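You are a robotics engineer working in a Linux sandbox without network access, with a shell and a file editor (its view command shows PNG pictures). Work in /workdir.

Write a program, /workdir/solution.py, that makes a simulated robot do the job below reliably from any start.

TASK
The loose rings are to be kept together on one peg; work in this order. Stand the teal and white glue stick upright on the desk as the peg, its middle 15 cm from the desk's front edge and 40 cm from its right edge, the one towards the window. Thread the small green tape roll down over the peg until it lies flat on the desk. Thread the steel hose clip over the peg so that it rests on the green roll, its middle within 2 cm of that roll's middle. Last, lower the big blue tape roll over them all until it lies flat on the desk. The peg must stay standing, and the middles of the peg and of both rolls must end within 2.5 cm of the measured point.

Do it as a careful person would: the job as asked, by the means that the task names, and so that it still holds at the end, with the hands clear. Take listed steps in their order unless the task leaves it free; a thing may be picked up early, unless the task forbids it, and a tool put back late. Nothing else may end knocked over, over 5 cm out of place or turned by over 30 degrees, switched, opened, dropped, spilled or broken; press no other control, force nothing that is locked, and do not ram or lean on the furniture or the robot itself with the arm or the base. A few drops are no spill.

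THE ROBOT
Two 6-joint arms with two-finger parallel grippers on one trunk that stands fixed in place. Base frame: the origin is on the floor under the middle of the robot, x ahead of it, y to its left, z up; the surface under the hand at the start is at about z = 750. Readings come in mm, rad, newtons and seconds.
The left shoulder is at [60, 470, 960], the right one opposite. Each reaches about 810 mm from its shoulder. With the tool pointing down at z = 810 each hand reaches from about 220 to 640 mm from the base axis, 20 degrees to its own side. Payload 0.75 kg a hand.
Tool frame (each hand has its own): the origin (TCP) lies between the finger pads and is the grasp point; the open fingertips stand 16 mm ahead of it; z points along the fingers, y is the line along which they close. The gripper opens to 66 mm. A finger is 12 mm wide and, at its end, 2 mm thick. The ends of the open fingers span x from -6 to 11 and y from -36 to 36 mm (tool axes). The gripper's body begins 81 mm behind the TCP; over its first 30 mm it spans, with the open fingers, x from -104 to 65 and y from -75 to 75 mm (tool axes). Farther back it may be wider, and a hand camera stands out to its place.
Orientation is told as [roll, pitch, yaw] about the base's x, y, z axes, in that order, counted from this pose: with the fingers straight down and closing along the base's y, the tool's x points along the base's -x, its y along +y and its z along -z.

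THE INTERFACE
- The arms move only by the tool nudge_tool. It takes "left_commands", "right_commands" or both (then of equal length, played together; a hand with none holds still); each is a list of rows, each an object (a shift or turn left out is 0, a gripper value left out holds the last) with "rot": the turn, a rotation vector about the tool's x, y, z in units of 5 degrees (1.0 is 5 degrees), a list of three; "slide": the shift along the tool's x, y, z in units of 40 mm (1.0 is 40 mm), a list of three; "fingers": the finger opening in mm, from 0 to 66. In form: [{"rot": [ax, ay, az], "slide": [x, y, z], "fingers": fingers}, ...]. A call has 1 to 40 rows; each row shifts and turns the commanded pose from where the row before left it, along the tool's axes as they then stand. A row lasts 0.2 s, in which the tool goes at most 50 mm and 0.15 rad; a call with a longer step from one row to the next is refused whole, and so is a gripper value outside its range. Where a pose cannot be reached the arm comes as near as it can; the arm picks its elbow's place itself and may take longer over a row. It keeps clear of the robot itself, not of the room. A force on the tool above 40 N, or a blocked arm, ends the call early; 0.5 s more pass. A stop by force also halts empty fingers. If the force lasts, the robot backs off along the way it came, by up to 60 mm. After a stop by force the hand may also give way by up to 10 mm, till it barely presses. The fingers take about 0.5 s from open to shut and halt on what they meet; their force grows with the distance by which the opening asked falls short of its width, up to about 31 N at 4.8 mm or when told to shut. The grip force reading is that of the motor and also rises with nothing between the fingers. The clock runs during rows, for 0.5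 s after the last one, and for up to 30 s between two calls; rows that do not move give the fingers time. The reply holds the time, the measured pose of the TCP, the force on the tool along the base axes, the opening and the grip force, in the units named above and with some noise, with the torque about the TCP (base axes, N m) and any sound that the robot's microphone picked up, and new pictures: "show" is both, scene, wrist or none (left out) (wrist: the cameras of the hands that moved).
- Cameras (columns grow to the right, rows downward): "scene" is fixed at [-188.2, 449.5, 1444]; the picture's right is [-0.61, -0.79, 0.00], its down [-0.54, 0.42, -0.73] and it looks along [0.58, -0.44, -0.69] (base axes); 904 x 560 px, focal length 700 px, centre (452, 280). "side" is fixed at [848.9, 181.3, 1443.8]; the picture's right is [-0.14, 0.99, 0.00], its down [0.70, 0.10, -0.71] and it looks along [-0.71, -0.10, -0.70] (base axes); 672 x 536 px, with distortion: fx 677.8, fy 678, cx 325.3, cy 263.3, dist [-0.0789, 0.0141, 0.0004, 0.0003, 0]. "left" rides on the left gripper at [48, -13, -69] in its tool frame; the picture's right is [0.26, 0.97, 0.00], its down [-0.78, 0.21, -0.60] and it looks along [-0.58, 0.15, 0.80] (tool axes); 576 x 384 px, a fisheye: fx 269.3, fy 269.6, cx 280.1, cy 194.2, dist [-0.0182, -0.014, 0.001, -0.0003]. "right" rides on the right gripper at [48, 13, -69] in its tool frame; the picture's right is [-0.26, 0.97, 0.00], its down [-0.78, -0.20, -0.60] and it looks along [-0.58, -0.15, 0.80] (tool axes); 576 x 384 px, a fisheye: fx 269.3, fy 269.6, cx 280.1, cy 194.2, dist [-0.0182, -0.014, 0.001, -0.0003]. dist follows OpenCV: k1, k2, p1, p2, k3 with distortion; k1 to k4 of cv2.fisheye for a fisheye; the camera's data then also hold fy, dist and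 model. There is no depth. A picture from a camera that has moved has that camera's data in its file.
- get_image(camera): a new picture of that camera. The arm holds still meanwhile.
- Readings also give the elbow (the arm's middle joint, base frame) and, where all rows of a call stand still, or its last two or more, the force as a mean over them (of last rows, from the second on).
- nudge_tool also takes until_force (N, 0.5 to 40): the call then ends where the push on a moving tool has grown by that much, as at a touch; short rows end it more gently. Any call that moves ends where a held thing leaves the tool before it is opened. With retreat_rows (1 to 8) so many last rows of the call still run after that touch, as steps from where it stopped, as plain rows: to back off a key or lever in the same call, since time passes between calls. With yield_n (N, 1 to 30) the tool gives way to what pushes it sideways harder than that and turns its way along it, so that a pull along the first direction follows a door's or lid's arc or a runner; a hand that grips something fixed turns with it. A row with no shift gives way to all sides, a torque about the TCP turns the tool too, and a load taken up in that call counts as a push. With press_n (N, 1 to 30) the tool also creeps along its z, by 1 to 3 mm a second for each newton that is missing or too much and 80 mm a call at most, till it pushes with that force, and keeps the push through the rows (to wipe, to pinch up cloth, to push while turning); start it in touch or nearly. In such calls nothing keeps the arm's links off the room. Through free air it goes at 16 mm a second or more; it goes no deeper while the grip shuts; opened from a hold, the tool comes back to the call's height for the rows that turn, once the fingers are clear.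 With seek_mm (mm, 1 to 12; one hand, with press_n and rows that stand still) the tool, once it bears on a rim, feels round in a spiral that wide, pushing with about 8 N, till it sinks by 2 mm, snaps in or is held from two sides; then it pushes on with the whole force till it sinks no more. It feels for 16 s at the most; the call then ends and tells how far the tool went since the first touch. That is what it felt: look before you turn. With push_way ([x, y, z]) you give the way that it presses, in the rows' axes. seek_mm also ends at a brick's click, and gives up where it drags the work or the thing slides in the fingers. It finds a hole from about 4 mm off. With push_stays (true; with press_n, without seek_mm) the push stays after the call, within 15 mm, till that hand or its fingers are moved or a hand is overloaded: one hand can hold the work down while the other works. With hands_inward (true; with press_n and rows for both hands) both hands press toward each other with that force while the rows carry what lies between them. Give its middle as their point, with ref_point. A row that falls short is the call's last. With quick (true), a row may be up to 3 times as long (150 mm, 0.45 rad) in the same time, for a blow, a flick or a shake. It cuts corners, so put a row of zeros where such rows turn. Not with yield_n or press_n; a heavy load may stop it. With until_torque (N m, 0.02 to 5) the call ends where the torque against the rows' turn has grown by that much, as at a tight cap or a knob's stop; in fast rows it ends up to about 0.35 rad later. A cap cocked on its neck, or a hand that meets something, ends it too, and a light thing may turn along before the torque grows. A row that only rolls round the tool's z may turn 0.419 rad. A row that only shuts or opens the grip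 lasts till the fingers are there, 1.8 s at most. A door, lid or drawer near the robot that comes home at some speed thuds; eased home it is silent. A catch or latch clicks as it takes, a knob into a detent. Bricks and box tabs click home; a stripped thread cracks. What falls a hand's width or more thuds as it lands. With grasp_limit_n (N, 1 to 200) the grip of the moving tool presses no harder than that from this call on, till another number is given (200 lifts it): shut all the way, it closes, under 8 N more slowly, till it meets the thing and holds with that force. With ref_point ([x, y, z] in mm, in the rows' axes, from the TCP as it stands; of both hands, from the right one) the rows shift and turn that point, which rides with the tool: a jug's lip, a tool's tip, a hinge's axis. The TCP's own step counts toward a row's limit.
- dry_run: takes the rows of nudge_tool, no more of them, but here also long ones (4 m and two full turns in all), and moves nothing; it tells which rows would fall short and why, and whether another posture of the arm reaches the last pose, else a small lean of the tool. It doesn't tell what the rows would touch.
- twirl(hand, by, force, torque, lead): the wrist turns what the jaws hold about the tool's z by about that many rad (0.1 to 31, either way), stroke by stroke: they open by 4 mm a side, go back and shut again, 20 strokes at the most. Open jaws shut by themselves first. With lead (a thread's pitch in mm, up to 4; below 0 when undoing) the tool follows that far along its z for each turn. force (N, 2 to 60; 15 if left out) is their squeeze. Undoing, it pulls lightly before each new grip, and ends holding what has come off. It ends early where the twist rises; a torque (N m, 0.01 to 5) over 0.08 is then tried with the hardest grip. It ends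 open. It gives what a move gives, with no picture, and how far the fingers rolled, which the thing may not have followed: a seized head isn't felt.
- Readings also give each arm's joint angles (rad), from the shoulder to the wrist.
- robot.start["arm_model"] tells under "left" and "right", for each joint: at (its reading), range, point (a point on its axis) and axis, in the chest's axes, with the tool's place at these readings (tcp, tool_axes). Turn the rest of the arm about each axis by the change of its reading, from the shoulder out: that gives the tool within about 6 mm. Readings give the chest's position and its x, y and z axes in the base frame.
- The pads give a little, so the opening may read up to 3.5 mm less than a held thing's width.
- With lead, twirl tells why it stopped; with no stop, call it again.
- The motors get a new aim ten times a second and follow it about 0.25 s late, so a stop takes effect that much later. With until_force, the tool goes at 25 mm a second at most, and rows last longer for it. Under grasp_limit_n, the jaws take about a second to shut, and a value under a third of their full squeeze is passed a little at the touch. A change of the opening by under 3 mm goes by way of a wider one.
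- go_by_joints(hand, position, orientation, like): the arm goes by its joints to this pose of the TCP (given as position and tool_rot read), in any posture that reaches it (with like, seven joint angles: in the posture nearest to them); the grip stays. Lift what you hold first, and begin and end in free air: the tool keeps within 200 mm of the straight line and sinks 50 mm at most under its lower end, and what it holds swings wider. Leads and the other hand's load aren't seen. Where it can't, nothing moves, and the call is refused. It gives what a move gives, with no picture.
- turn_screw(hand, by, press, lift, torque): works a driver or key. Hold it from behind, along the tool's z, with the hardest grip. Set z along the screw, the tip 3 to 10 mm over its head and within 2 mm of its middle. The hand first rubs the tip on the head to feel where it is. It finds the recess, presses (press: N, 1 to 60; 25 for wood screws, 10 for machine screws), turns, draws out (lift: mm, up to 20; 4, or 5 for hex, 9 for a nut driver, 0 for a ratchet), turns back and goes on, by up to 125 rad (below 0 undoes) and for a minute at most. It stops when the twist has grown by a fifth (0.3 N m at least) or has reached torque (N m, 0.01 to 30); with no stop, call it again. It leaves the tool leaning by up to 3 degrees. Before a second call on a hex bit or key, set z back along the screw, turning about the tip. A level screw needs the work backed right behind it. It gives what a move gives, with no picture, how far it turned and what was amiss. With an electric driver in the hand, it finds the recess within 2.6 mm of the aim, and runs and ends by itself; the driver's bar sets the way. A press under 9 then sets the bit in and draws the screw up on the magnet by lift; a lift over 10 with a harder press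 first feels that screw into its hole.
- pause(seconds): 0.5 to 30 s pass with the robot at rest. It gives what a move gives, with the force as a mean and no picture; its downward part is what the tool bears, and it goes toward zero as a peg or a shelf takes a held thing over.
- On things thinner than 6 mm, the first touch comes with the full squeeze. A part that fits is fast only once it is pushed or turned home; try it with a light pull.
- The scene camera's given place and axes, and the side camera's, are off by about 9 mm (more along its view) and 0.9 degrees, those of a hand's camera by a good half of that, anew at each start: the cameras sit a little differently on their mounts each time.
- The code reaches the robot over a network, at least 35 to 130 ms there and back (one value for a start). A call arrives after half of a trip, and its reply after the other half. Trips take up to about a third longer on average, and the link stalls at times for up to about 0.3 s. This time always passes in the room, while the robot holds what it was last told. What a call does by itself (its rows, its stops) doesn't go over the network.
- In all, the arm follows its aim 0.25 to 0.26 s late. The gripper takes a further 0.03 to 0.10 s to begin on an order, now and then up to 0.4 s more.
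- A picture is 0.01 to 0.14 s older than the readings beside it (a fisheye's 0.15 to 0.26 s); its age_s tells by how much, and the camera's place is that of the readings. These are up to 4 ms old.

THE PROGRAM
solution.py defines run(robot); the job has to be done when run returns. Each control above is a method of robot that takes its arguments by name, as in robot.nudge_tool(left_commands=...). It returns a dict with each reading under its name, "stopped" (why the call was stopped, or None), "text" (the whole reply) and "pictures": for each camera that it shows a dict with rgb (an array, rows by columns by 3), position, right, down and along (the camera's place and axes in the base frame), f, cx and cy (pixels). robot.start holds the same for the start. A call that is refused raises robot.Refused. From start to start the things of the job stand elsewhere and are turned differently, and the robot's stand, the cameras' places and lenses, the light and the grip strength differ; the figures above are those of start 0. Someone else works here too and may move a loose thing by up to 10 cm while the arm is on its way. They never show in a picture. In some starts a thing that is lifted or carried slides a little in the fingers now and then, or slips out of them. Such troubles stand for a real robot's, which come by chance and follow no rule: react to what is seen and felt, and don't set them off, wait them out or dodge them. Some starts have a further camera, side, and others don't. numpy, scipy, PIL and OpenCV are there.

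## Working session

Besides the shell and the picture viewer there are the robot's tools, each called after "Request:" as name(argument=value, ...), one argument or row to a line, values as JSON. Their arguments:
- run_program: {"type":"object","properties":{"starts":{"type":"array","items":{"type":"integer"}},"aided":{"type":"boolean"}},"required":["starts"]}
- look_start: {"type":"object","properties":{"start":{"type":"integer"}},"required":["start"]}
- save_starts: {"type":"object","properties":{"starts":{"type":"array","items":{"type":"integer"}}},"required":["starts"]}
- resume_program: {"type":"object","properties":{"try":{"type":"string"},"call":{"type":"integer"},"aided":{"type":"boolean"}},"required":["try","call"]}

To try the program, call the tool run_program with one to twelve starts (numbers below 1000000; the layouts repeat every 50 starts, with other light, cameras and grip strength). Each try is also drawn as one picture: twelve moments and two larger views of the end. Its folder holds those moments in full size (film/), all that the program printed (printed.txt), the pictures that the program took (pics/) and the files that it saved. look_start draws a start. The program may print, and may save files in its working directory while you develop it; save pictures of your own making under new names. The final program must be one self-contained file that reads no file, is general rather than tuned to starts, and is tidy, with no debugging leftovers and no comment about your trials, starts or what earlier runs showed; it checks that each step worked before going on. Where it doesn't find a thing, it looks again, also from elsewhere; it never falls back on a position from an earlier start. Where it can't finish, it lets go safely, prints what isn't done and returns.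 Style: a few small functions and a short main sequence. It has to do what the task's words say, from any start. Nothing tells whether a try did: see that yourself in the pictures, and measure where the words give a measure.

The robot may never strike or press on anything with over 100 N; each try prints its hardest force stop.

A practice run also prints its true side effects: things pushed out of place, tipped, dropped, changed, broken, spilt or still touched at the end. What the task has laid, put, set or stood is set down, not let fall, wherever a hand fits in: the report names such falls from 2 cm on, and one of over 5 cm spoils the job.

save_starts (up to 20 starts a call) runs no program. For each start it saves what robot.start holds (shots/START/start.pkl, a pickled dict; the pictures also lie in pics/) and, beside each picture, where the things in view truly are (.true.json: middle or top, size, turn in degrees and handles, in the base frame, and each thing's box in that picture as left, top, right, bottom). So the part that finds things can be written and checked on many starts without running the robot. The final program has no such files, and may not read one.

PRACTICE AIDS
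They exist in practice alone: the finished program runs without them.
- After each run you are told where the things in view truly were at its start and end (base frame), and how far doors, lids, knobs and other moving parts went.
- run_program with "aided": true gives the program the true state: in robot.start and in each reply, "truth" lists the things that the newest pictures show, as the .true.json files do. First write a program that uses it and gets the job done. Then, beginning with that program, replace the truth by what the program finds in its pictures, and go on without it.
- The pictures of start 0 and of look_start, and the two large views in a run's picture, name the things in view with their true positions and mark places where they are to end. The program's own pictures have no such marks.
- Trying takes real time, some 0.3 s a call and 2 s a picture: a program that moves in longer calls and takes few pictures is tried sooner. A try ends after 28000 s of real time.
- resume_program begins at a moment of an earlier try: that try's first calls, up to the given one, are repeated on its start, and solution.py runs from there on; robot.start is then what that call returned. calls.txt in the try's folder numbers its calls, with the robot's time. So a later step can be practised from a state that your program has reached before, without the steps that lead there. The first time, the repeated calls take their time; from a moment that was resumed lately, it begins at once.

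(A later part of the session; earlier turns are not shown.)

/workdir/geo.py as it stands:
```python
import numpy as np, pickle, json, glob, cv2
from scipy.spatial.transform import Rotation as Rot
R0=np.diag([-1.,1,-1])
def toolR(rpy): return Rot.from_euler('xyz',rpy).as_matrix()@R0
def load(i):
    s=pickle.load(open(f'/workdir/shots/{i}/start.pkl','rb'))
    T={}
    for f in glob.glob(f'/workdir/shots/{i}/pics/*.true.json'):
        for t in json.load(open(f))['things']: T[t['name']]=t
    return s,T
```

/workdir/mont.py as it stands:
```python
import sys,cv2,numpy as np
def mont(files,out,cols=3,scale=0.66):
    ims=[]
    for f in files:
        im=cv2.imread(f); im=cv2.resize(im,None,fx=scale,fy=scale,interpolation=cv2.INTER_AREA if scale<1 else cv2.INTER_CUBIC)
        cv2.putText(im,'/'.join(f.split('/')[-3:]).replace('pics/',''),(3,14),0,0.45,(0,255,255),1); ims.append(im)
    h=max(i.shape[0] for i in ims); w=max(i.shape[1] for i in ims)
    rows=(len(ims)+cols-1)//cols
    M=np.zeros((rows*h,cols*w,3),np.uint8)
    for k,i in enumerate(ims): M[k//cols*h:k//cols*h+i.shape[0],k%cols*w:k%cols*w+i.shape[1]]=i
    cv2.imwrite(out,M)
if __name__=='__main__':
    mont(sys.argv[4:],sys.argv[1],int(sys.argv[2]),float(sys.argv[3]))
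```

```bash
cd /workdir; ls runs/003_start0/pics/*right.png | tr '\n' ' '; python3 mont.py tmp/a.png 3 1 $(ls runs/003_start0/pics/*right.png | sed -n '3p;5p;7p;8p;9p;10p;11p;12p;13p')
cat >> geo.py <<'E'
class Kin:
    def __init__(s,start,name):
        m=start['arm_model'][name]; s.use=[0,1,3,4,5,6]
        s.at=np.array(m['at'])[s.use]; s.pt=np.array(m['point'])[s.use]+start['chest position']; s.ax=np.array(m['axis'])[s.use]
        s.tcp=np.array(m['tcp'])+start['chest position']; s.R=np.array(m['tool_axes']).T
    def fk(s,q):
        p,R=s.tcp,s.R
        for j in range(5,-1,-1):
            Q=Rot.from_rotvec(s.ax[j]*(q[j]-s.at[j])).as_matrix(); p=s.pt[j]+Q@(p-s.pt[j]); R=Q@R
        return p,R
    def ik(s,p,R,q0):
        from scipy.optimize import least_squares
        def f(q):
            a,B=s.fk(q); return np.r_[a-p,200*Rot.from_matrix(B@R.T).as_rotvec()]
        return least_squares(f,q0).x
E
python3 -c "
from geo import *
np.set_printoptions(precision=1,suppress=True,linewidth=200)
s,T=load(0); K=Kin(s,'right')
L=pickle.load(open('runs/003_start0/log.pkl','rb'))
for k,(n,tag,p,R,r) in enumerate(L):
    if n!='right' or tag: continue
    q=np.array(r['right_joint angles'])[K.use]; qc=K.ik(p,R,q)
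    if k>44 or k%3==0: print(k,p,'q',q*1000,'q-qc',(q-qc)*1000,'fk err',K.fk(q)[0]-r['right_position'])
"
```

```text
runs/003_start0/pics/000_right.png runs/003_start0/pics/004_right.png runs/003_start0/pics/007_right.png runs/003_start0/pics/009_right.png runs/003_start0/pics/011_right.png runs/003_start0/pics/014_right.png runs/003_start0/pics/064_right.png runs/003_start0/pics/067_right.png runs/003_start0/pics/069_right.png runs/003_start0/pics/071_right.png runs/003_start0/pics/074_right.png runs/003_start0/pics/076_right.png runs/003_start0/pics/079_right.png runs/003_start0/pics/080_right.png 0 [ 279.3  -77.7 1036.8] q [1061.  325. 1208.    0. 1620. 1059.] q-qc [ 0.8  1.  -1.9 -1.9 -0.3 -0.4] fk err [-0.1  0.2  0.2]
3 [ 330. -150.  900.] q [ 880.  230. 1852.  -17.  906.  105.] q-qc [ 2.8 19.1 -9.5  3.4  9.6  2.8] fk err [-0.3 -0.   0.2]
6 [ 330. -150.  900.] q [ 878.  229. 1855.  -17.  902.  101.] q-qc [ 0.8 18.1 -6.5  3.4  5.6 -1.2] fk err [ 0.   0.  -0.2]
12 [ 331. -150.  900.] q [ 876.  229. 1855.  -16.  904.   98.] q-qc [ 0.8 16.3 -3.8  3.9  6.8 -2. ] fk err [-0.   0.1 -0.3]
15 [ 334. -150.  900.] q [ 871.  227. 1854.  -16.  906.   91.] q-qc [ 1.8  8.7  3.4  2.6  6.3 -2.2] fk err [-0.3  0.2 -0.1]
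18 [ 337. -150.  900.] q [ 862.  227. 1845.  -12.  908.   82.] q-qc [-1.3  3.1  2.6  5.2  5.8 -4.5] fk err [0.2 0.4 0.3]
21 [ 334. -150.  900.] q [ 864.  227. 1845.  -12.  906.   84.] q-qc [-5.2  8.7 -5.6  6.6  6.3 -9.2] fk err [0.1 0.6 0.3]
24 [ 330. -149.  900.] q [ 874.  225. 1855.  -14.  902.   94.] q-qc [ -4.8  11.9  -3.2   6.7   4.5 -10.1] fk err [ 0.7 -0.1  0.5]
27 [ 330. -146.  900.] q [ 881.  225. 1855.  -16.  902.  103.] q-qc [-2.8  5.2  6.5  5.7  1.3 -6.5] fk err [0.4 0.1 0.2]
30 [ 330. -143.  900.] q [ 887.  225. 1843.  -16.  906.  110.] q-qc [-1.6 -1.5  4.4  6.8  2.1 -4.9] fk err [-0.   0.2 -0.1]
33 [ 330. -146.  900.] q [ 885.  225. 1843.  -16.  906.  106.] q-qc [ 1.2  5.2 -5.5  5.7  5.3 -3.5] fk err [-0.4  0.1  0. ]
36 [ 330. -150.  901.] q [ 880.  225. 1857.  -16.  902.   99.] q-qc [ 2.8 15.7 -3.   4.3  2.5 -3.1] fk err [-0.5  0.3 -0.3]
39 [ 330. -150.  904.] q [ 878.  223. 1857.  -16.  909.   99.] q-qc [ 0.8 18.3  1.6  4.2  0.3 -2.9] fk err [0.  0.  0.3]
42 [ 330. -150.  907.] q [ 878.  220. 1854.  -16.  922.   98.] q-qc [ 0.8 19.9  3.3  4.   4.  -3.7] fk err [ 0.1  0.1 -0. ]
45 [ 330. -150.  904.] q [ 878.  218. 1854.  -16.  913.   98.] q-qc [ 0.8 13.3 -1.4  4.2  4.3 -3.9] fk err [-0.2  0.2  0.3]
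46 [ 330. -150.  902.] q [ 878.  218. 1854.  -16.  909.   98.] q-qc [ 0.8 10.2 -4.5  4.3  6.4 -4.1] fk err [-0.2  0.2  0. ]
47 [ 330. -150.  900.] q [ 878.  218. 1854.  -16.  904.   98.] q-qc [ 0.8  7.1 -7.5  4.4  7.6 -4.2] fk err [-0.1  0.1  0.3]
48 [ 330. -150.  890.] q [ 878.  218. 1871.  -16.  871.   98.] q-qc [ 0.8 -9.1 -4.9  4.9  5.3 -5. ] fk err [-0.2  0.2  0.4]
49 [ 330. -150.  880.] q [ 878.  232. 1881.  -16.  841.   98.] q-qc [  0.8 -12.3  -8.3   5.4   5.7  -5.9] fk err [0.1 0.1 0.2]
50 [ 330. -150.  870.] q [ 878.  250. 1894.  -16.  812.   98.] q-qc [  0.8 -12.3  -7.5   6.1   7.   -6.8] fk err [-0.1  0.  -0.5]
51 [ 330. -150.  860.] q [ 878.  267. 1904.  -16.  782.   98.] q-qc [  0.8 -14.1  -8.7   6.7   7.   -7.7] fk err [0.  0.3 0.1]
52 [ 330. -150.  850.] q [ 878.  288. 1913.  -16.  752.   99.] q-qc [  0.8 -12.8  -9.8   7.4   6.8  -7.7] fk err [0.1 0.5 0.1]
53 [ 330. -150.  840.] q [ 878.  307. 1925.  -16.  723.   99.] q-qc [  0.8 -14.3  -6.9   8.2   7.4  -8.8] fk err [-0.3 -0.  -0.2]
54 [412.2 -38.2 900. ] q [ 885.  637. 1154.   -3. 1171.   19.] q-qc [ -2.2 -16.7  17.6  -0.2  -6.8   4.5] fk err [ 0.4  0.1 -0. ]
56 [431.1 -15.1 860. ] q [ 887.  803.  988.   -2. 1178.   16.] q-qc [ -0.1 -14.3  15.6   0.8  -0.2   1.6] fk err [-0.3  0.1 -0.1]
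58 [431.1 -15.1 860. ] q [ 887.  684. 1330.   -7.  728.   17.] q-qc [ -1.5  35.7 -12.    3.3  12.   -4.3] fk err [-0.5  0.5  0.1]
60 [450.   8. 820.] q [ 888.  798. 1192.  -10.  719.   23.] q-qc [ -0.3 -13.3  12.3   0.2   3.8   2. ] fk err [-0.2  0.5 -0.2]
62 [450.   8. 790.] q [ 888.  855. 1187.  -10.  665.   23.] q-qc [-0.3 -7.5 -2.9  0.9 11.1  1. ] fk err [-0.1 -0.2 -0.5]
64 [431.1 -15.1 820. ] q [ 888.  691. 1532.  -26.  344.   37.] q-qc [ -1.5  33.2 -13.9   4.1  15.8  -4.4] fk err [ 0.  -0.1 -0.4]
66 [412.2 -38.2 900. ] q [ 887.  464. 1630.  -16.  456.   26.] q-qc [ -2.8  32.9 -10.7   6.3  -4.   -7.1] fk err [0.  0.3 0.3]
68 [ 300. -300.  950.] q [ 620. -124. 2096.    7. 1169.  606.] q-qc [  4.3  15.5 -10.3   6.6  -6.6  -8.7] fk err [0.2 0.7 0.2]
```

View /workdir/tmp/a.png

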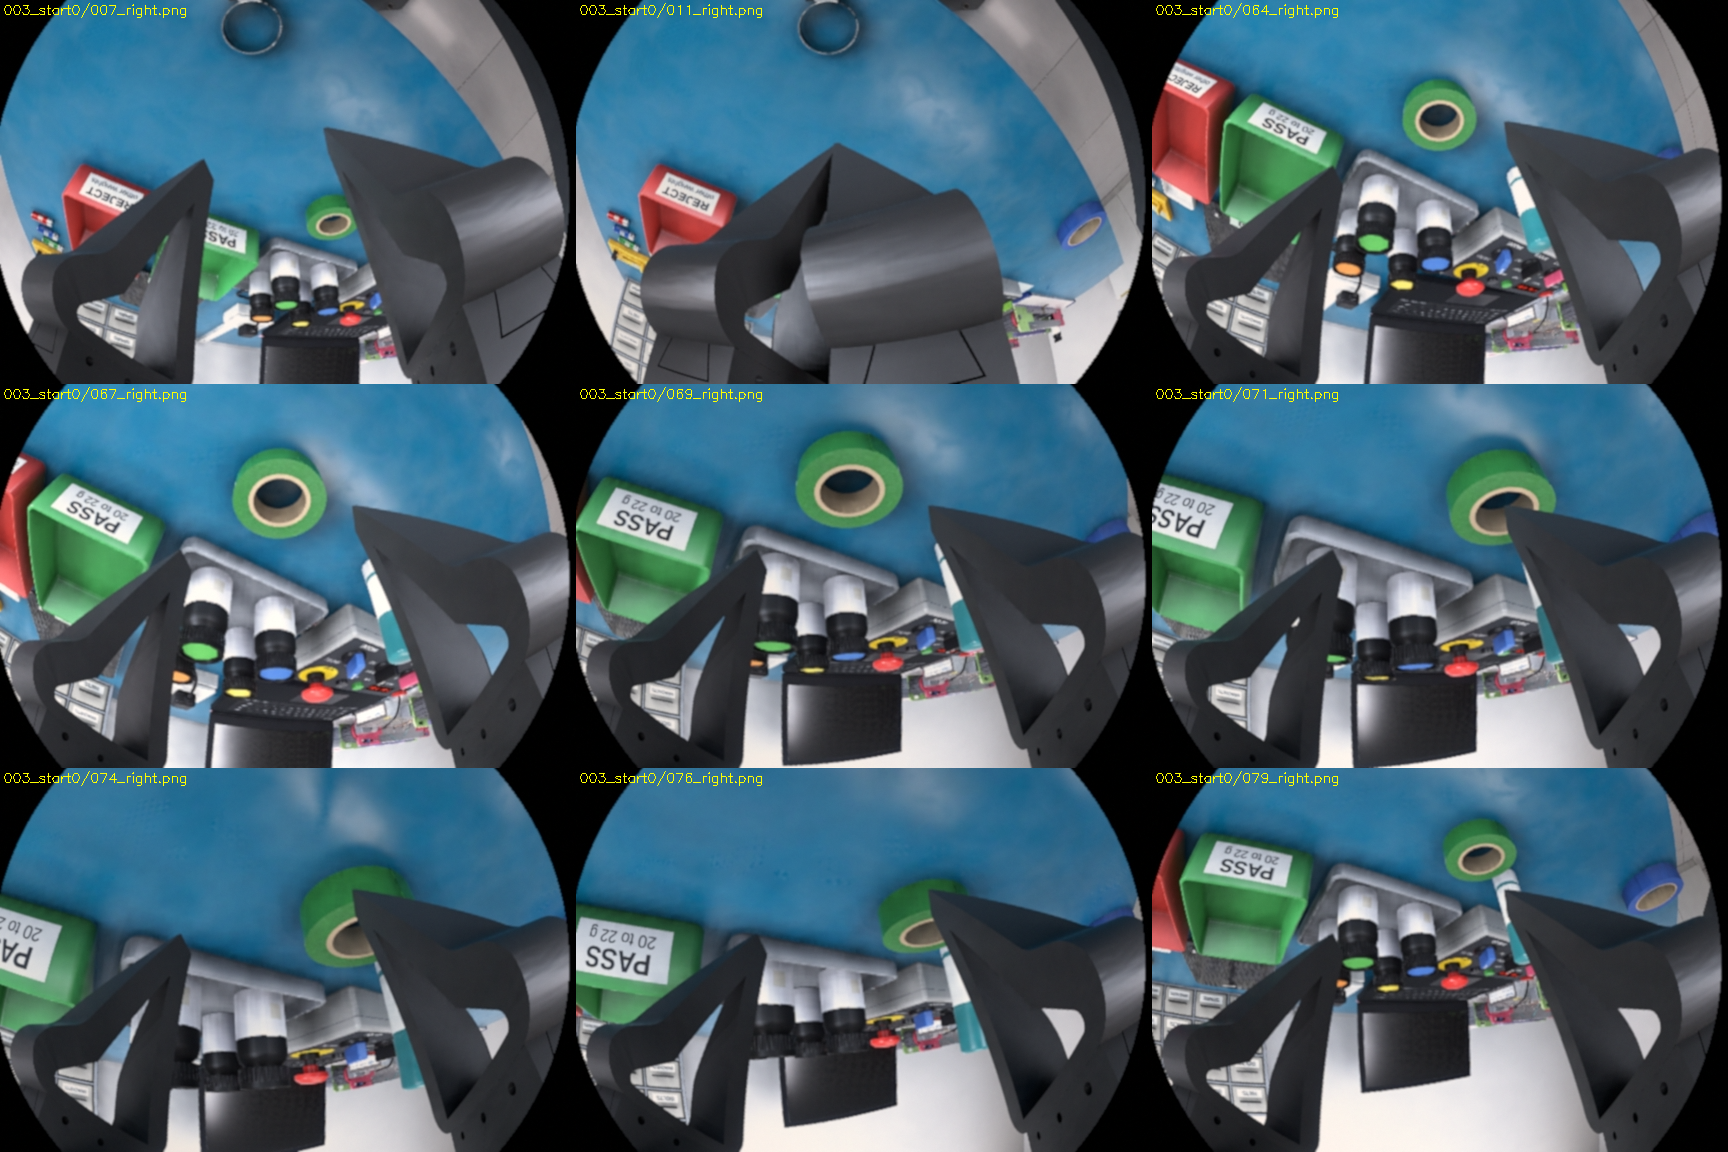

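```bash
cd /workdir
cat > solution.py <<'E'
import numpy as np, pickle
from scipy.spatial.transform import Rotation as Rot
np.set_printoptions(precision=2,suppress=True,linewidth=200)
R0=np.diag([-1.,1,-1])
LOG=[]
def toolR(rpy): return Rot.from_euler('xyz',rpy).as_matrix()@R0
def orient(yaw,tilt): return Rot.from_euler('ZY',[yaw,-tilt],degrees=True).as_matrix()@R0
class Hand:
    def __init__(s,robot,name):
        s.robot,s.name=robot,name; s.read(robot.start); s.cp,s.cR=s.p.copy(),s.R.copy()
        s.sh=np.array([60,470 if name=='left' else -470])
    def read(s,r):
        s.r=r; s.p=np.array(r[s.name+'_position']); s.R=toolR(r[s.name+'_tool_rot'])
    def go(s,p,R=None,fingers=None,step=30,tag='',still=0,**kw):
        R=s.cR if R is None else R; p=np.array(p,float)
        rv=Rot.from_matrix(s.cR.T@R).as_rotvec(); d=p-s.cp
        n=int(max(1,np.ceil(np.linalg.norm(d)/step),np.ceil(np.linalg.norm(rv)/0.1)))
        rows=[];C=s.cR
        for k in range(n):
            row={'slide':list(C.T@d/n/40),'rot':list(np.degrees(rv)/n/5)}
            if fingers is not None: row['fingers']=fingers
            rows.append(row); C=C@Rot.from_rotvec(rv/n).as_matrix()
        rows+=[{'slide':[0,0,0]}]*still
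        r=s.robot.nudge_tool(**{s.name+'_commands':rows},**kw); s.cp,s.cR=p,R; s.read(r)
        LOG.append((s.name,tag,p,R,r))
        return r
    def radial(s,p):
        d=np.array(p[:2])-s.sh; return np.degrees(np.arctan2(d[1],d[0]))
def run(robot):
    LOG.append(('start','',None,None,robot.start))
    L,Rr=Hand(robot,'left'),Hand(robot,'right')
    Rr.go([300,-330,1000],orient(20,0))
    for H,sg in ((L,1),(Rr,-1)):
        H.go([300,sg*150,930],orient(-sg*50,5),still=2,show='wrist',tag='cal')
        for w in (40,15,66): H.go(H.cp,fingers=w,still=8,show='wrist',tag='fing')
        for (x,y,z,tilt,dy) in [(300,150,900,15,0),(300,100,890,30,0),(350,50,900,15,0),(380,0,900,30,0),(330,100,910,0,0),(330,100,910,10,35),(330,100,910,10,-35),(280,250,900,10,-20),(330,150,980,0,0),(300,150,900,15,0)]:
            p=[x,sg*y,z]; H.go(p,orient(H.radial(p)+sg*dy,tilt),still=2,show='wrist',tag='pose')
        H.go([300,sg*350,1000],orient(-sg*20,0))
    if abs(robot.start['left_position'][0]-369.3)<0.5:
        L.go([330,110,930],orient(-90,50))
        for yaw,w in ((0,66),(0,15),(90,66),(45,66)):
            Rr.go([330,-90,910],orient(yaw,0),fingers=w,still=3)
            L.go(L.cp,still=2,show='both',tag='shape')
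    pickle.dump(LOG,open('log.pkl','wb'))
E
```

```text
(no output)
```

Request:
run_program(
  starts=[0,2,11,22],
  aided=true,
)

```text
start 0: the program ran to its end; ended at 89 s after 40 calls; force stops 0; side effects: none; picture: runs/004_start0/film.png
truly, at the start (base frame, mm): glue stick middle [461.0, 128.0, 798.0], turned 107.0 degrees; teal desk front strip top [385.0, 400.0, 750.0], turned -90.0 degrees; insulating tape middle [450.0, 8.0, 759.0], turned -76.0 degrees; hose clip middle [309.0, -174.0, 756.0], turned -58.0 degrees; masking tape middle [310.0, 334.0, 762.0], turned 21.0 degrees; mode dial middle [546.0, 181.0, 802.0], turned to 0.0 degrees (shut 0.0, open 60.0); speed dial middle [546.0, 246.0, 802.0], turned to 90.0 degrees (shut 0.0, open 180.0); blue-spot cap middle [561.0, 83.0, 821.0], turned -90.0 degrees; rear belt selector middle [546.0, 312.0, 802.0], turned to 0.0 degrees (shut -45.0, open 45.0); emergency stop button middle [608.0, 179.0, 819.0], slid to 0.0 (shut 0.0, open 6.0); blue-topped cylinder middle [561.0, 83.0, 789.0], turned -90.0 degrees; reset button middle [609.0, 230.0, 794.0], slid to -0.0 (shut 0.0, open 3.0); front belt selector middle [546.0, 378.0, 802.0], turned to 0.0 degrees (shut -45.0, open 45.0); jog button middle [609.0, 265.0, 794.0], slid to -0.0 (shut 0.0, open 3.0); green-spot cap middle [561.0, 11.0, 821.0], turned -40.0 degrees; yellow-spot cap middle [629.0, 83.0, 821.0], turned 10.0 degrees
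truly, at the end (base frame, mm): glue stick middle [461.0, 128.0, 798.0], turned 107.0 degrees; teal desk front strip top [385.0, 400.0, 750.0], turned -90.0 degrees; insulating tape middle [450.0, 8.0, 759.0], turned -76.0 degrees; hose clip middle [309.0, -174.0, 756.0], turned -58.0 degrees; masking tape middle [310.0, 334.0, 762.0], turned 21.0 degrees; blue-spot cap middle [561.0, 83.0, 821.0], turned -90.0 degrees; mode dial middle [546.0, 181.0, 802.0], turned to 0.0 degrees (shut 0.0, open 60.0); green-spot cap middle [561.0, 11.0, 821.0], turned -40.0 degrees; blue-topped cylinder middle [561.0, 83.0, 789.0], turned -90.0 degrees; green-topped cylinder middle [561.0, 11.0, 789.0], turned -40.0 degrees; speed dial middle [546.0, 246.0, 802.0], turned to 90.0 degrees (shut 0.0, open 180.0); pass bin middle [595.0, -105.0, 775.0], turned -90.0 degrees; emergency stop button middle [608.0, 179.0, 819.0], slid to 0.0 (shut 0.0, open 6.0); yellow-spot cap middle [629.0, 83.0, 821.0], turned 10.0 degrees; rear belt selector middle [546.0, 312.0, 802.0], turned to 0.0 degrees (shut -45.0, open 45.0); grey test piece tray middle [595.0, 47.0, 759.0], turned -90.0 degrees
truly, parts that move: mode dial turns from 0 (shut) to 60 (open) degrees: 0 at the start, 0 to 0 on the way, 0 at the end; speed dial turns from 0 (shut) to 180 (open) degrees: 90 at the start, 90 to 90 on the way, 90 at the end; rear belt selector turns from -45 (shut) to 45 (open) degrees: 0 at the start, 0 to 0 on the way, 0 at the end; emergency stop button slides from 0 (shut) to 6 (open) mm: 0 at the start, 0 to 0 on the way, 0 at the end; reset button slides from 0 (shut) to 3 (open) mm: -0 at the start, -0 to -0 on the way, -0 at the end; front belt selector turns from -45 (shut) to 45 (open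) degrees: 0 at the start, 0 to 0 on the way, 0 at the end; jog button slides from 0 (shut) to 3 (open) mm: -0 at the start, -0 to -0 on the way, -0 at the end; power switch turns from -11 (shut) to 11 (open) degrees: 11 at the start, 11 to 11 on the way, 11 at the end

start 2: the program ran to its end; ended at 67 s after 31 calls; force stops 0; side effects: none; picture: runs/004_start2/film.png
truly, at the start (base frame, mm): glue stick middle [469.0, 112.0, 798.0], turned 2.0 degrees; teal desk front strip top [385.0, 400.0, 750.0], turned -90.0 degrees; insulating tape middle [421.0, 11.0, 759.0], turned 141.0 degrees; hose clip middle [379.0, -156.0, 756.0], turned 36.0 degrees; masking tape middle [435.0, 247.0, 762.0], turned 65.0 degrees; blue-spot cap middle [561.0, 83.0, 821.0], turned -90.0 degrees; mode dial middle [546.0, 181.0, 802.0], turned to 0.0 degrees (shut 0.0, open 60.0); speed dial middle [546.0, 246.0, 802.0], turned to 90.0 degrees (shut 0.0, open 180.0); green-spot cap middle [561.0, 11.0, 821.0], turned -40.0 degrees; blue-topped cylinder middle [561.0, 83.0, 789.0], turned -90.0 degrees; emergency stop button middle [608.0, 179.0, 819.0], slid to 0.0 (shut 0.0, open 6.0); green-topped cylinder middle [561.0, 11.0, 789.0], turned -40.0 degrees; rear belt selector middle [546.0, 312.0, 802.0], turned to 0.0 degrees (shut -45.0, open 45.0); yellow-spot cap middle [629.0, 83.0, 821.0], turned 10.0 degrees; reset button middle [609.0, 230.0, 794.0], slid to -0.0 (shut 0.0, open 3.0); orange-spot cap middle [629.0, 11.0, 821.0], turned 60.0 degrees
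truly, at the end (base frame, mm): glue stick middle [469.0, 112.0, 798.0], turned 2.0 degrees; teal desk front strip top [385.0, 400.0, 750.0], turned -90.0 degrees; insulating tape middle [421.0, 11.0, 759.0], turned 141.0 degrees; hose clip middle [379.0, -156.0, 756.0], turned 36.0 degrees; masking tape middle [435.0, 247.0, 762.0], turned 65.0 degrees; front belt selector middle [546.0, 378.0, 802.0], turned to 0.0 degrees (shut -45.0, open 45.0); rear belt selector middle [546.0, 312.0, 802.0], turned to 0.0 degrees (shut -45.0, open 45.0); speed dial middle [546.0, 246.0, 802.0], turned to 90.0 degrees (shut 0.0, open 180.0); mode dial middle [546.0, 181.0, 802.0], turned to 0.0 degrees (shut 0.0, open 60.0); power switch middle [609.0, 390.0, 796.0], turned to 11.0 degrees (shut -11.0, open 11.0); jog button middle [609.0, 265.0, 794.0], slid to -0.0 (shut 0.0, open 3.0); speed table note middle [569.0, 479.0, 751.0]; reset button middle [609.0, 230.0, 794.0], slid to -0.0 (shut 0.0, open 3.0); reject bin middle [595.0, -235.0, 775.0], turned -90.0 degrees; emergency stop button middle [608.0, 179.0, 819.0], slid to 0.0 (shut 0.0, open 6.0); blue-spot cap middle [561.0, 83.0, 821.0], turned -90.0 degrees
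truly, parts that move: mode dial turns from 0 (shut) to 60 (open) degrees: 0 at the start, 0 to 0 on the way, 0 at the end; speed dial turns from 0 (shut) to 180 (open) degrees: 90 at the start, 90 to 90 on the way, 90 at the end; emergency stop button slides from 0 (shut) to 6 (open) mm: 0 at the start, 0 to 0 on the way, 0 at the end; rear belt selector turns from -45 (shut) to 45 (open) degrees: 0 at the start, 0 to 0 on the way, 0 at the end; reset button slides from 0 (shut) to 3 (open) mm: -0 at the start, -0 to -0 on the way, -0 at the end; jog button slides from 0 (shut) to 3 (open) mm: -0 at the start, -0 to -0 on the way, -0 at the end; front belt selector turns from -45 (shut) to 45 (open) degrees: 0 at the start, 0 to 0 on the way, 0 at the end; power switch turns from -11 (shut) to 11 (open) degrees: 11 at the start, 11 to 11 on the way, 11 at the end

start 11: the program ran to its end; ended at 67 s after 31 calls; force stops 0; side effects: none; picture: runs/004_start11/film.png
truly, at the start (base frame, mm): glue stick middle [451.0, -20.0, 798.0], turned 46.0 degrees; teal desk front strip top [385.0, 400.0, 750.0], turned -90.0 degrees; insulating tape middle [357.0, 54.0, 759.0], turned 121.0 degrees; hose clip middle [356.0, -202.0, 756.0], turned 53.0 degrees; masking tape middle [313.0, 293.0, 762.0], turned -24.0 degrees; reject bin middle [595.0, -235.0, 775.0], turned -90.0 degrees; pass bin middle [595.0, -105.0, 775.0], turned -90.0 degrees; green-spot cap middle [561.0, 11.0, 821.0], turned -40.0 degrees; green-topped cylinder middle [561.0, 11.0, 789.0], turned -40.0 degrees; mode dial middle [546.0, 181.0, 802.0], turned to 0.0 degrees (shut 0.0, open 60.0); blue-spot cap middle [561.0, 83.0, 821.0], turned -90.0 degrees; speed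 dial middle [546.0, 246.0, 802.0], turned to 90.0 degrees (shut 0.0, open 180.0); orange-spot cap middle [629.0, 11.0, 821.0], turned 60.0 degrees; blue-topped cylinder middle [561.0, 83.0, 789.0], turned -90.0 degrees; rear belt selector middle [546.0, 312.0, 802.0], turned to 0.0 degrees (shut -45.0, open 45.0); orange-topped cylinder middle [629.0, 11.0, 789.0], turned 60.0 degrees
truly, at the end (base frame, mm): glue stick middle [451.0, -20.0, 798.0], turned 46.0 degrees; teal desk front strip top [385.0, 400.0, 750.0], turned -90.0 degrees; insulating tape middle [357.0, 54.0, 759.0], turned 121.0 degrees; hose clip middle [356.0, -202.0, 756.0], turned 53.0 degrees; masking tape middle [313.0, 293.0, 762.0], turned -24.0 degrees; front belt selector middle [546.0, 378.0, 802.0], turned to 0.0 degrees (shut -45.0, open 45.0); rear belt selector middle [546.0, 312.0, 802.0], turned to 0.0 degrees (shut -45.0, open 45.0); speed dial middle [546.0, 246.0, 802.0], turned to 90.0 degrees (shut 0.0, open 180.0); mode dial middle [546.0, 181.0, 802.0], turned to 0.0 degrees (shut 0.0, open 60.0); power switch middle [609.0, 390.0, 796.0], turned to 11.0 degrees (shut -11.0, open 11.0); jog button middle [609.0, 265.0, 794.0], slid to -0.0 (shut 0.0, open 3.0); speed table note middle [569.0, 479.0, 751.0]; reject bin middle [595.0, -235.0, 775.0], turned -90.0 degrees; reset button middle [609.0, 230.0, 794.0], slid to -0.0 (shut 0.0, open 3.0); emergency stop button middle [608.0, 179.0, 819.0], slid to 0.0 (shut 0.0, open 6.0); blue-spot cap middle [561.0, 83.0, 821.0], turned -90.0 degrees
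truly, parts that move: mode dial turns from 0 (shut) to 60 (open) degrees: 0 at the start, 0 to 0 on the way, 0 at the end; speed dial turns from 0 (shut) to 180 (open) degrees: 90 at the start, 90 to 90 on the way, 90 at the end; rear belt selector turns from -45 (shut) to 45 (open) degrees: 0 at the start, 0 to 0 on the way, 0 at the end; emergency stop button slides from 0 (shut) to 6 (open) mm: 0 at the start, 0 to 0 on the way, 0 at the end; reset button slides from 0 (shut) to 3 (open) mm: -0 at the start, -0 to -0 on the way, -0 at the end; jog button slides from 0 (shut) to 3 (open) mm: -0 at the start, -0 to -0 on the way, -0 at the end; front belt selector turns from -45 (shut) to 45 (open) degrees: 0 at the start, 0 to 0 on the way, 0 at the end; power switch turns from -11 (shut) to 11 (open) degrees: 11 at the start, 11 to 11 on the way, 11 at the end

start 22: the program ran to its end; ended at 69 s after 31 calls; force stops 0; side effects: none; picture: runs/004_start22/film.png
truly, at the start (base frame, mm): glue stick middle [456.0, 29.0, 798.0], turned -27.0 degrees; teal desk front strip top [385.0, 400.0, 750.0], turned -90.0 degrees; insulating tape middle [360.0, 86.0, 759.0], turned -164.0 degrees; hose clip middle [338.0, -217.0, 756.0], turned -4.0 degrees; masking tape middle [346.0, 317.0, 762.0], turned -52.0 degrees; green-spot cap middle [561.0, 11.0, 821.0], turned -40.0 degrees; pass bin middle [595.0, -105.0, 775.0], turned -90.0 degrees; green-topped cylinder middle [561.0, 11.0, 789.0], turned -40.0 degrees; reject bin middle [595.0, -235.0, 775.0], turned -90.0 degrees; mode dial middle [546.0, 181.0, 802.0], turned to 0.0 degrees (shut 0.0, open 60.0); blue-spot cap middle [561.0, 83.0, 821.0], turned -90.0 degrees; orange-spot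 cap middle [629.0, 11.0, 821.0], turned 60.0 degrees; speed dial middle [546.0, 246.0, 802.0], turned to 90.0 degrees (shut 0.0, open 180.0); blue-topped cylinder middle [561.0, 83.0, 789.0], turned -90.0 degrees; orange-topped cylinder middle [629.0, 11.0, 789.0], turned 60.0 degrees; emergency stop button middle [608.0, 179.0, 819.0], slid to 0.0 (shut 0.0, open 6.0)
truly, at the end (base frame, mm): glue stick middle [456.0, 29.0, 798.0], turned -27.0 degrees; teal desk front strip top [385.0, 400.0, 750.0], turned -90.0 degrees; insulating tape middle [360.0, 86.0, 759.0], turned -164.0 degrees; hose clip middle [338.0, -217.0, 756.0], turned -4.0 degrees; masking tape middle [346.0, 317.0, 762.0], turned -52.0 degrees; front belt selector middle [546.0, 378.0, 802.0], turned to 0.0 degrees (shut -45.0, open 45.0); rear belt selector middle [546.0, 312.0, 802.0], turned to 0.0 degrees (shut -45.0, open 45.0); speed dial middle [546.0, 246.0, 802.0], turned to 90.0 degrees (shut 0.0, open 180.0); mode dial middle [546.0, 181.0, 802.0], turned to 0.0 degrees (shut 0.0, open 60.0); power switch middle [609.0, 390.0, 796.0], turned to 11.0 degrees (shut -11.0, open 11.0); jog button middle [609.0, 265.0, 794.0], slid to -0.0 (shut 0.0, open 3.0); speed table note middle [569.0, 479.0, 751.0]; reset button middle [609.0, 230.0, 794.0], slid to -0.0 (shut 0.0, open 3.0); reject bin middle [595.0, -235.0, 775.0], turned -90.0 degrees; emergency stop button middle [608.0, 179.0, 819.0], slid to 0.0 (shut 0.0, open 6.0); blue-spot cap middle [561.0, 83.0, 821.0], turned -90.0 degrees
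truly, parts that move: mode dial turns from 0 (shut) to 60 (open) degrees: 0 at the start, 0 to 0 on the way, 0 at the end; speed dial turns from 0 (shut) to 180 (open) degrees: 90 at the start, 90 to 90 on the way, 90 at the end; emergency stop button slides from 0 (shut) to 6 (open) mm: 0 at the start, 0 to 0 on the way, 0 at the end; rear belt selector turns from -45 (shut) to 45 (open) degrees: 0 at the start, 0 to 0 on the way, 0 at the end; reset button slides from 0 (shut) to 3 (open) mm: -0 at the start, -0 to -0 on the way, -0 at the end; jog button slides from 0 (shut) to 3 (open) mm: -0 at the start, -0 to -0 on the way, -0 at the end; front belt selector turns from -45 (shut) to 45 (open) degrees: 0 at the start, 0 to 0 on the way, 0 at the end; power switch turns from -11 (shut) to 11 (open) degrees: 11 at the start, 11 to 11 on the way, 11 at the end
```

```bash
cd /workdir; python3 - <<'E'
from geo import *
import lib if False else None
E
python3 - <<'E'
from geo import *
L=pickle.load(open('runs/004_start0/log.pkl','rb'))
ims=[]
for n,tag,p,R,r in L:
    if tag=='shape':
        ims.append(cv2.resize(r['pictures']['left']['rgb'][::-1,::-1,::-1],None,fx=1.4,fy=1.4,interpolation=cv2.INTER_CUBIC)); print(list(r['pictures']))
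cv2.imwrite('tmp/a.png',np.vstack([np.hstack(ims[:2]),np.hstack(ims[2:])]))
E
```

```text
['scene', 'left']
['scene', 'left']
['scene', 'left']
['scene', 'left']  File "<stdin>", line 2
    import lib if False else None
               ^^
SyntaxError: invalid syntax
```

View /workdir/tmp/a.png

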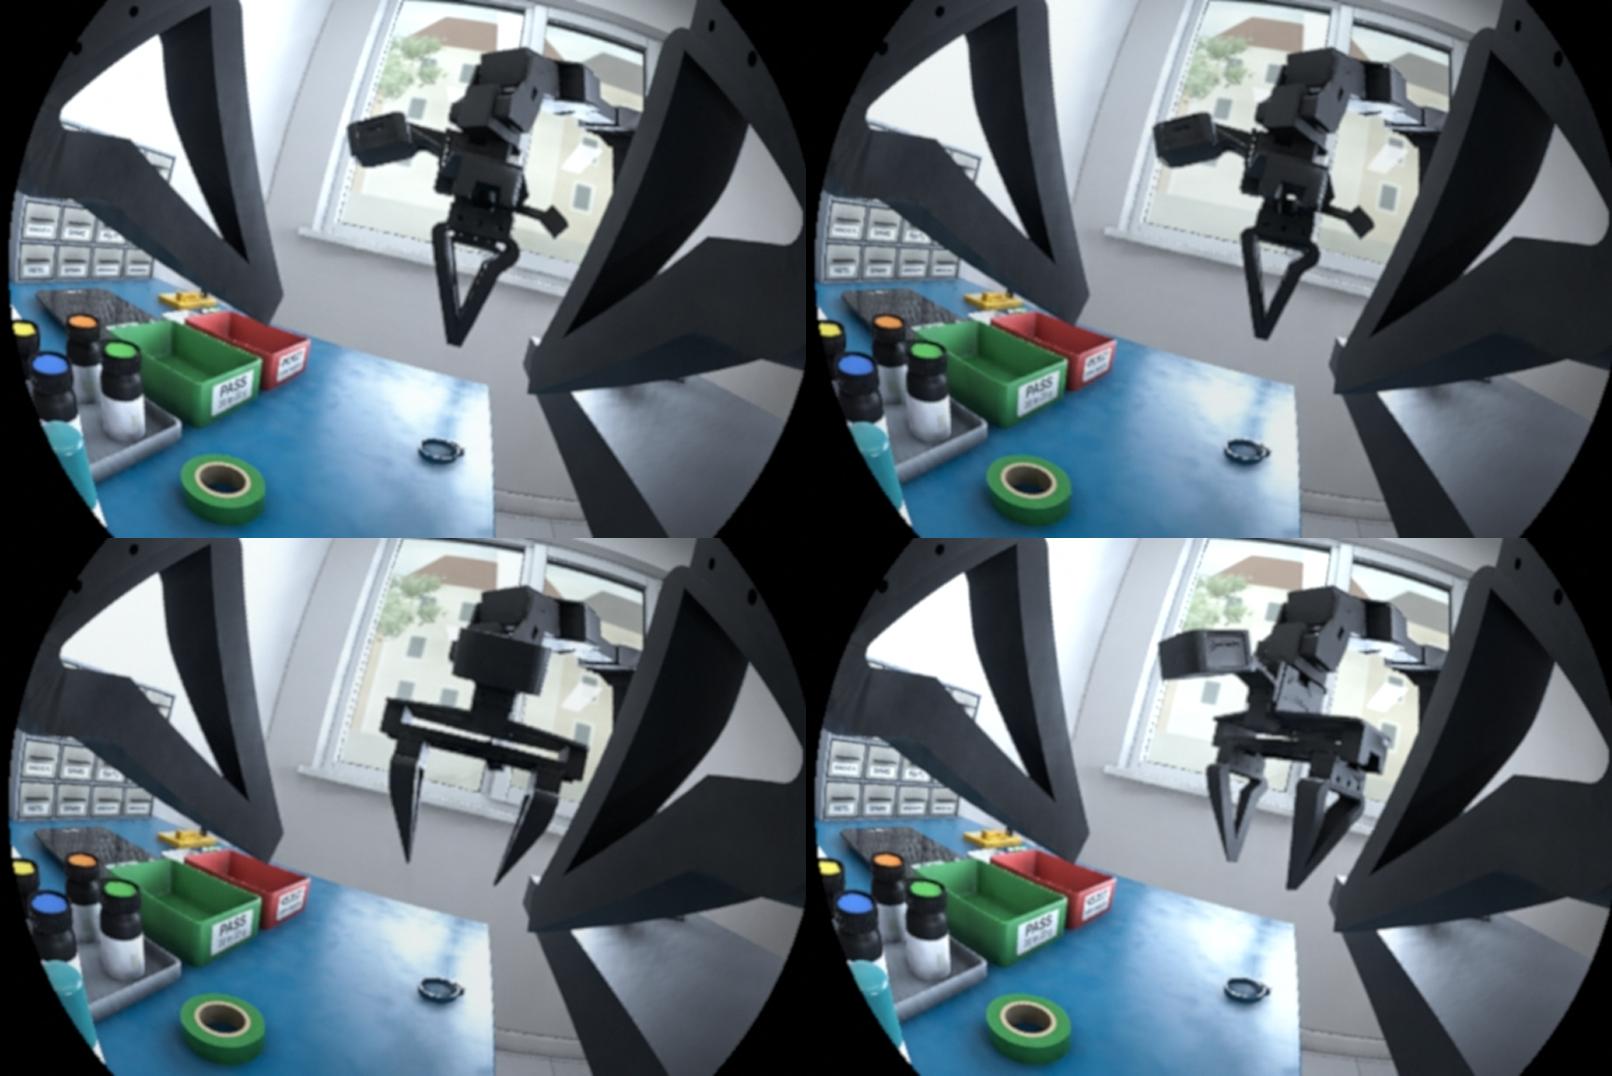

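```bash
cd /workdir; cat > lib.py <<'E'
from geo import *
from scipy.optimize import least_squares
np.set_printoptions(precision=2,suppress=True,linewidth=200)
UP=np.array([0,0,1.])
def unit(v): return v/np.linalg.norm(v,axis=-1,keepdims=True)
def turn(v): return Rot.from_rotvec(v).as_matrix()
class View:
    def __init__(s,pic,R=None,t=None):
        s.rgb=pic['rgb'].astype(np.float32); s.pic=pic
        s.R=Rot.from_matrix(np.array([pic['right'],pic['down'],pic['along']]).T).as_matrix() if R is None else R
        s.t=np.array(pic['position'],float) if t is None else t
        s.f=np.array([pic['f'],pic.get('fy',pic['f'])]); s.c=np.array([pic['cx'],pic['cy']])-0.5
        s.fish=pic.get('model')=='fisheye'; s.k=np.array(pic.get('dist',[0]*5),float)
    def project(s,P):
        Q=(P-s.t)@s.R; xy=Q[...,:2]; k=s.k
        if s.fish:
            r=np.linalg.norm(xy,axis=-1,keepdims=True)+1e-9; a=np.arctan2(r,Q[...,2:]); a2=a*a
            d=xy/r*a*(1+a2*(k[0]+a2*(k[1]+a2*(k[2]+a2*k[3]))))
        else:
            xy=xy/np.maximum(Q[...,2:],1); r2=np.minimum((xy**2).sum(-1,keepdims=True),1.5)
            d=xy*(1+r2*(k[0]+r2*(k[1]+r2*k[4])))
        return d*s.f+s.c
    def sample(s,px,im=None):
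        px=px.astype(np.float32)
        return cv2.remap(s.rgb if im is None else im,px[...,0],px[...,1],cv2.INTER_LINEAR,borderMode=cv2.BORDER_REPLICATE)
def steps(view,px,nrm,mix,reach):
    ts=np.arange(-reach-1.5,reach+1.51,0.5)
    prof=view.sample(px[:,None]+nrm[:,None]*ts[:,None])
    d=prof[:,:-4]-prof[:,4:]; ts=ts[2:-2]
    g=np.where(mix.any(1)[:,None],(d*mix[:,None]).sum(-1),np.linalg.norm(d,axis=-1))
    k=(g[:,1:-1]*np.exp(-.5*(ts[1:-1]/(reach+1))**2)).argmax(1)+1; i=np.arange(len(g))
    a,b,c=g[i,k-1],g[i,k],g[i,k+1]
    off=ts[k]+0.25*np.clip((a-c)/np.minimum(a-2*b+c,-1e-6),-1,1)
    h,w=view.rgb.shape[:2]
    ok=(px>2).all(1)&(px<[w-3,h-3]).all(1)&(b>=a)&(b>=c)
    if view.fish: ok&=np.linalg.norm(px-view.c,axis=1)<275
    return off,np.clip(b/25,0,1)*ok*(b>8)
def fit(view,model,x0,sig,reaches=(10,6,4,2,2),prior=None):
    """model(x,at) -> points, outward points, mix"""
    x=np.array(x0,float); sig=np.array(sig,float); prior=x.copy() if prior is None else prior
    for reach in reaches:
        P,O,mix=model(x,x); px=view.project(P); T=view.project(O)-px
        nrm=unit(T[:,::-1]*[1,-1])
        off,w=steps(view,px,nrm,mix,reach); goal=(px*nrm).sum(1)+off; at=x.copy()
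        res=lambda x:(view.project(model(x,at)[0])*nrm).sum(1)-goal
        J=np.array([res(x+e)-res(x) for e in np.diag(sig*1e-3)]).T*1e3; r0=res(x); dx=np.zeros(len(x))
        for sc in np.geomspace(reach,max(reach/5,.5),6):
            r=r0+J@dx; W=w/(1+(r/sc)**2)**2
            H=J.T@(J*W[:,None])+np.eye(len(x)); dx=-np.linalg.solve(H,J.T@(W*r0)+(x-prior)/sig)
        x=x+dx*sig
    r=r0+J@dx; good=(abs(r)<1)&(w>0)
    return x,dict(share=good.mean(),rms=np.sqrt((r[good]**2).mean()) if good.any() else 9,px=px,found=px+nrm*off[:,None],good=good,sd=np.sqrt(np.diag(np.linalg.inv(H)))*sig,r=r,w=w,nrm=nrm)
def draw(view,info,size=400,pad=15):
    p=info['px']; lo=p.min(0)-pad; hi=p.max(0)+pad; sc=size/(hi-lo).max()
    im=cv2.warpAffine(view.rgb.astype(np.uint8)[...,::-1].copy(),np.array([[sc,0,-lo[0]*sc],[0,sc,-lo[1]*sc]]),(size,size),flags=cv2.INTER_CUBIC)
    for q,g in zip(p,info['good']): cv2.circle(im,tuple(((q-lo)*sc).round().astype(int)),1,(0,255,255) if g else (0,0,255),-1)
    return im
def grid(ims,cols,out):
    ims=list(ims)+[np.zeros_like(ims[0])]*(-len(ims)%cols)
    cv2.imwrite(out,np.vstack([np.hstack(ims[i:i+cols]) for i in range(0,len(ims),cols)]))
def toolview(r,h):
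    v=View(r['pictures'][h]); R=toolR(r[h+'_tool_rot']); v.t=R.T@(v.t-r[h+'_position']); v.R=R.T@v.R; return v
E
python3 - <<'E'
from lib import *
ims=[]
L=pickle.load(open('runs/004_start2/log.pkl','rb'))
for n,tag,p,R,r in L:
    if tag in('cal','fing'):
        v=toolview(r,n); w=r[n+'_grip_width']; print(n,w,v.t)
        P=np.array([[x,s*w/2,z] for s in(1,-1) for x in(-6,6) for z in (16,0)],float)
        im=cv2.resize(r['pictures'][n]['rgb'][60:300,120:460,::-1],None,fx=1.6,fy=1.6,interpolation=cv2.INTER_CUBIC)
        im=np.clip((im/255.)**.7*255,0,255).astype(np.uint8)
        for q in v.project(P): cv2.circle(im,tuple(((q-[120,60]+.5)*1.6).astype(int)),2,(0,0,255),-1)
        ims.append(im)
grid(ims[:3]+ims[4:7],3,'tmp/a.png')
E
```

```text
left 66.2 [ 49.15 -13.75 -68.97]
left 40.1 [ 49.16 -13.63 -69.1 ]
left 15.1 [ 49.18 -13.65 -68.97]
left 66.1 [ 49.05 -13.71 -69.05]
right 65.9 [ 47.78  12.35 -69.72]
right 39.9 [ 47.76  12.49 -70.16]
right 15.2 [ 47.77  11.96 -70.06]
right 65.9 [ 47.95  12.13 -69.75]
```

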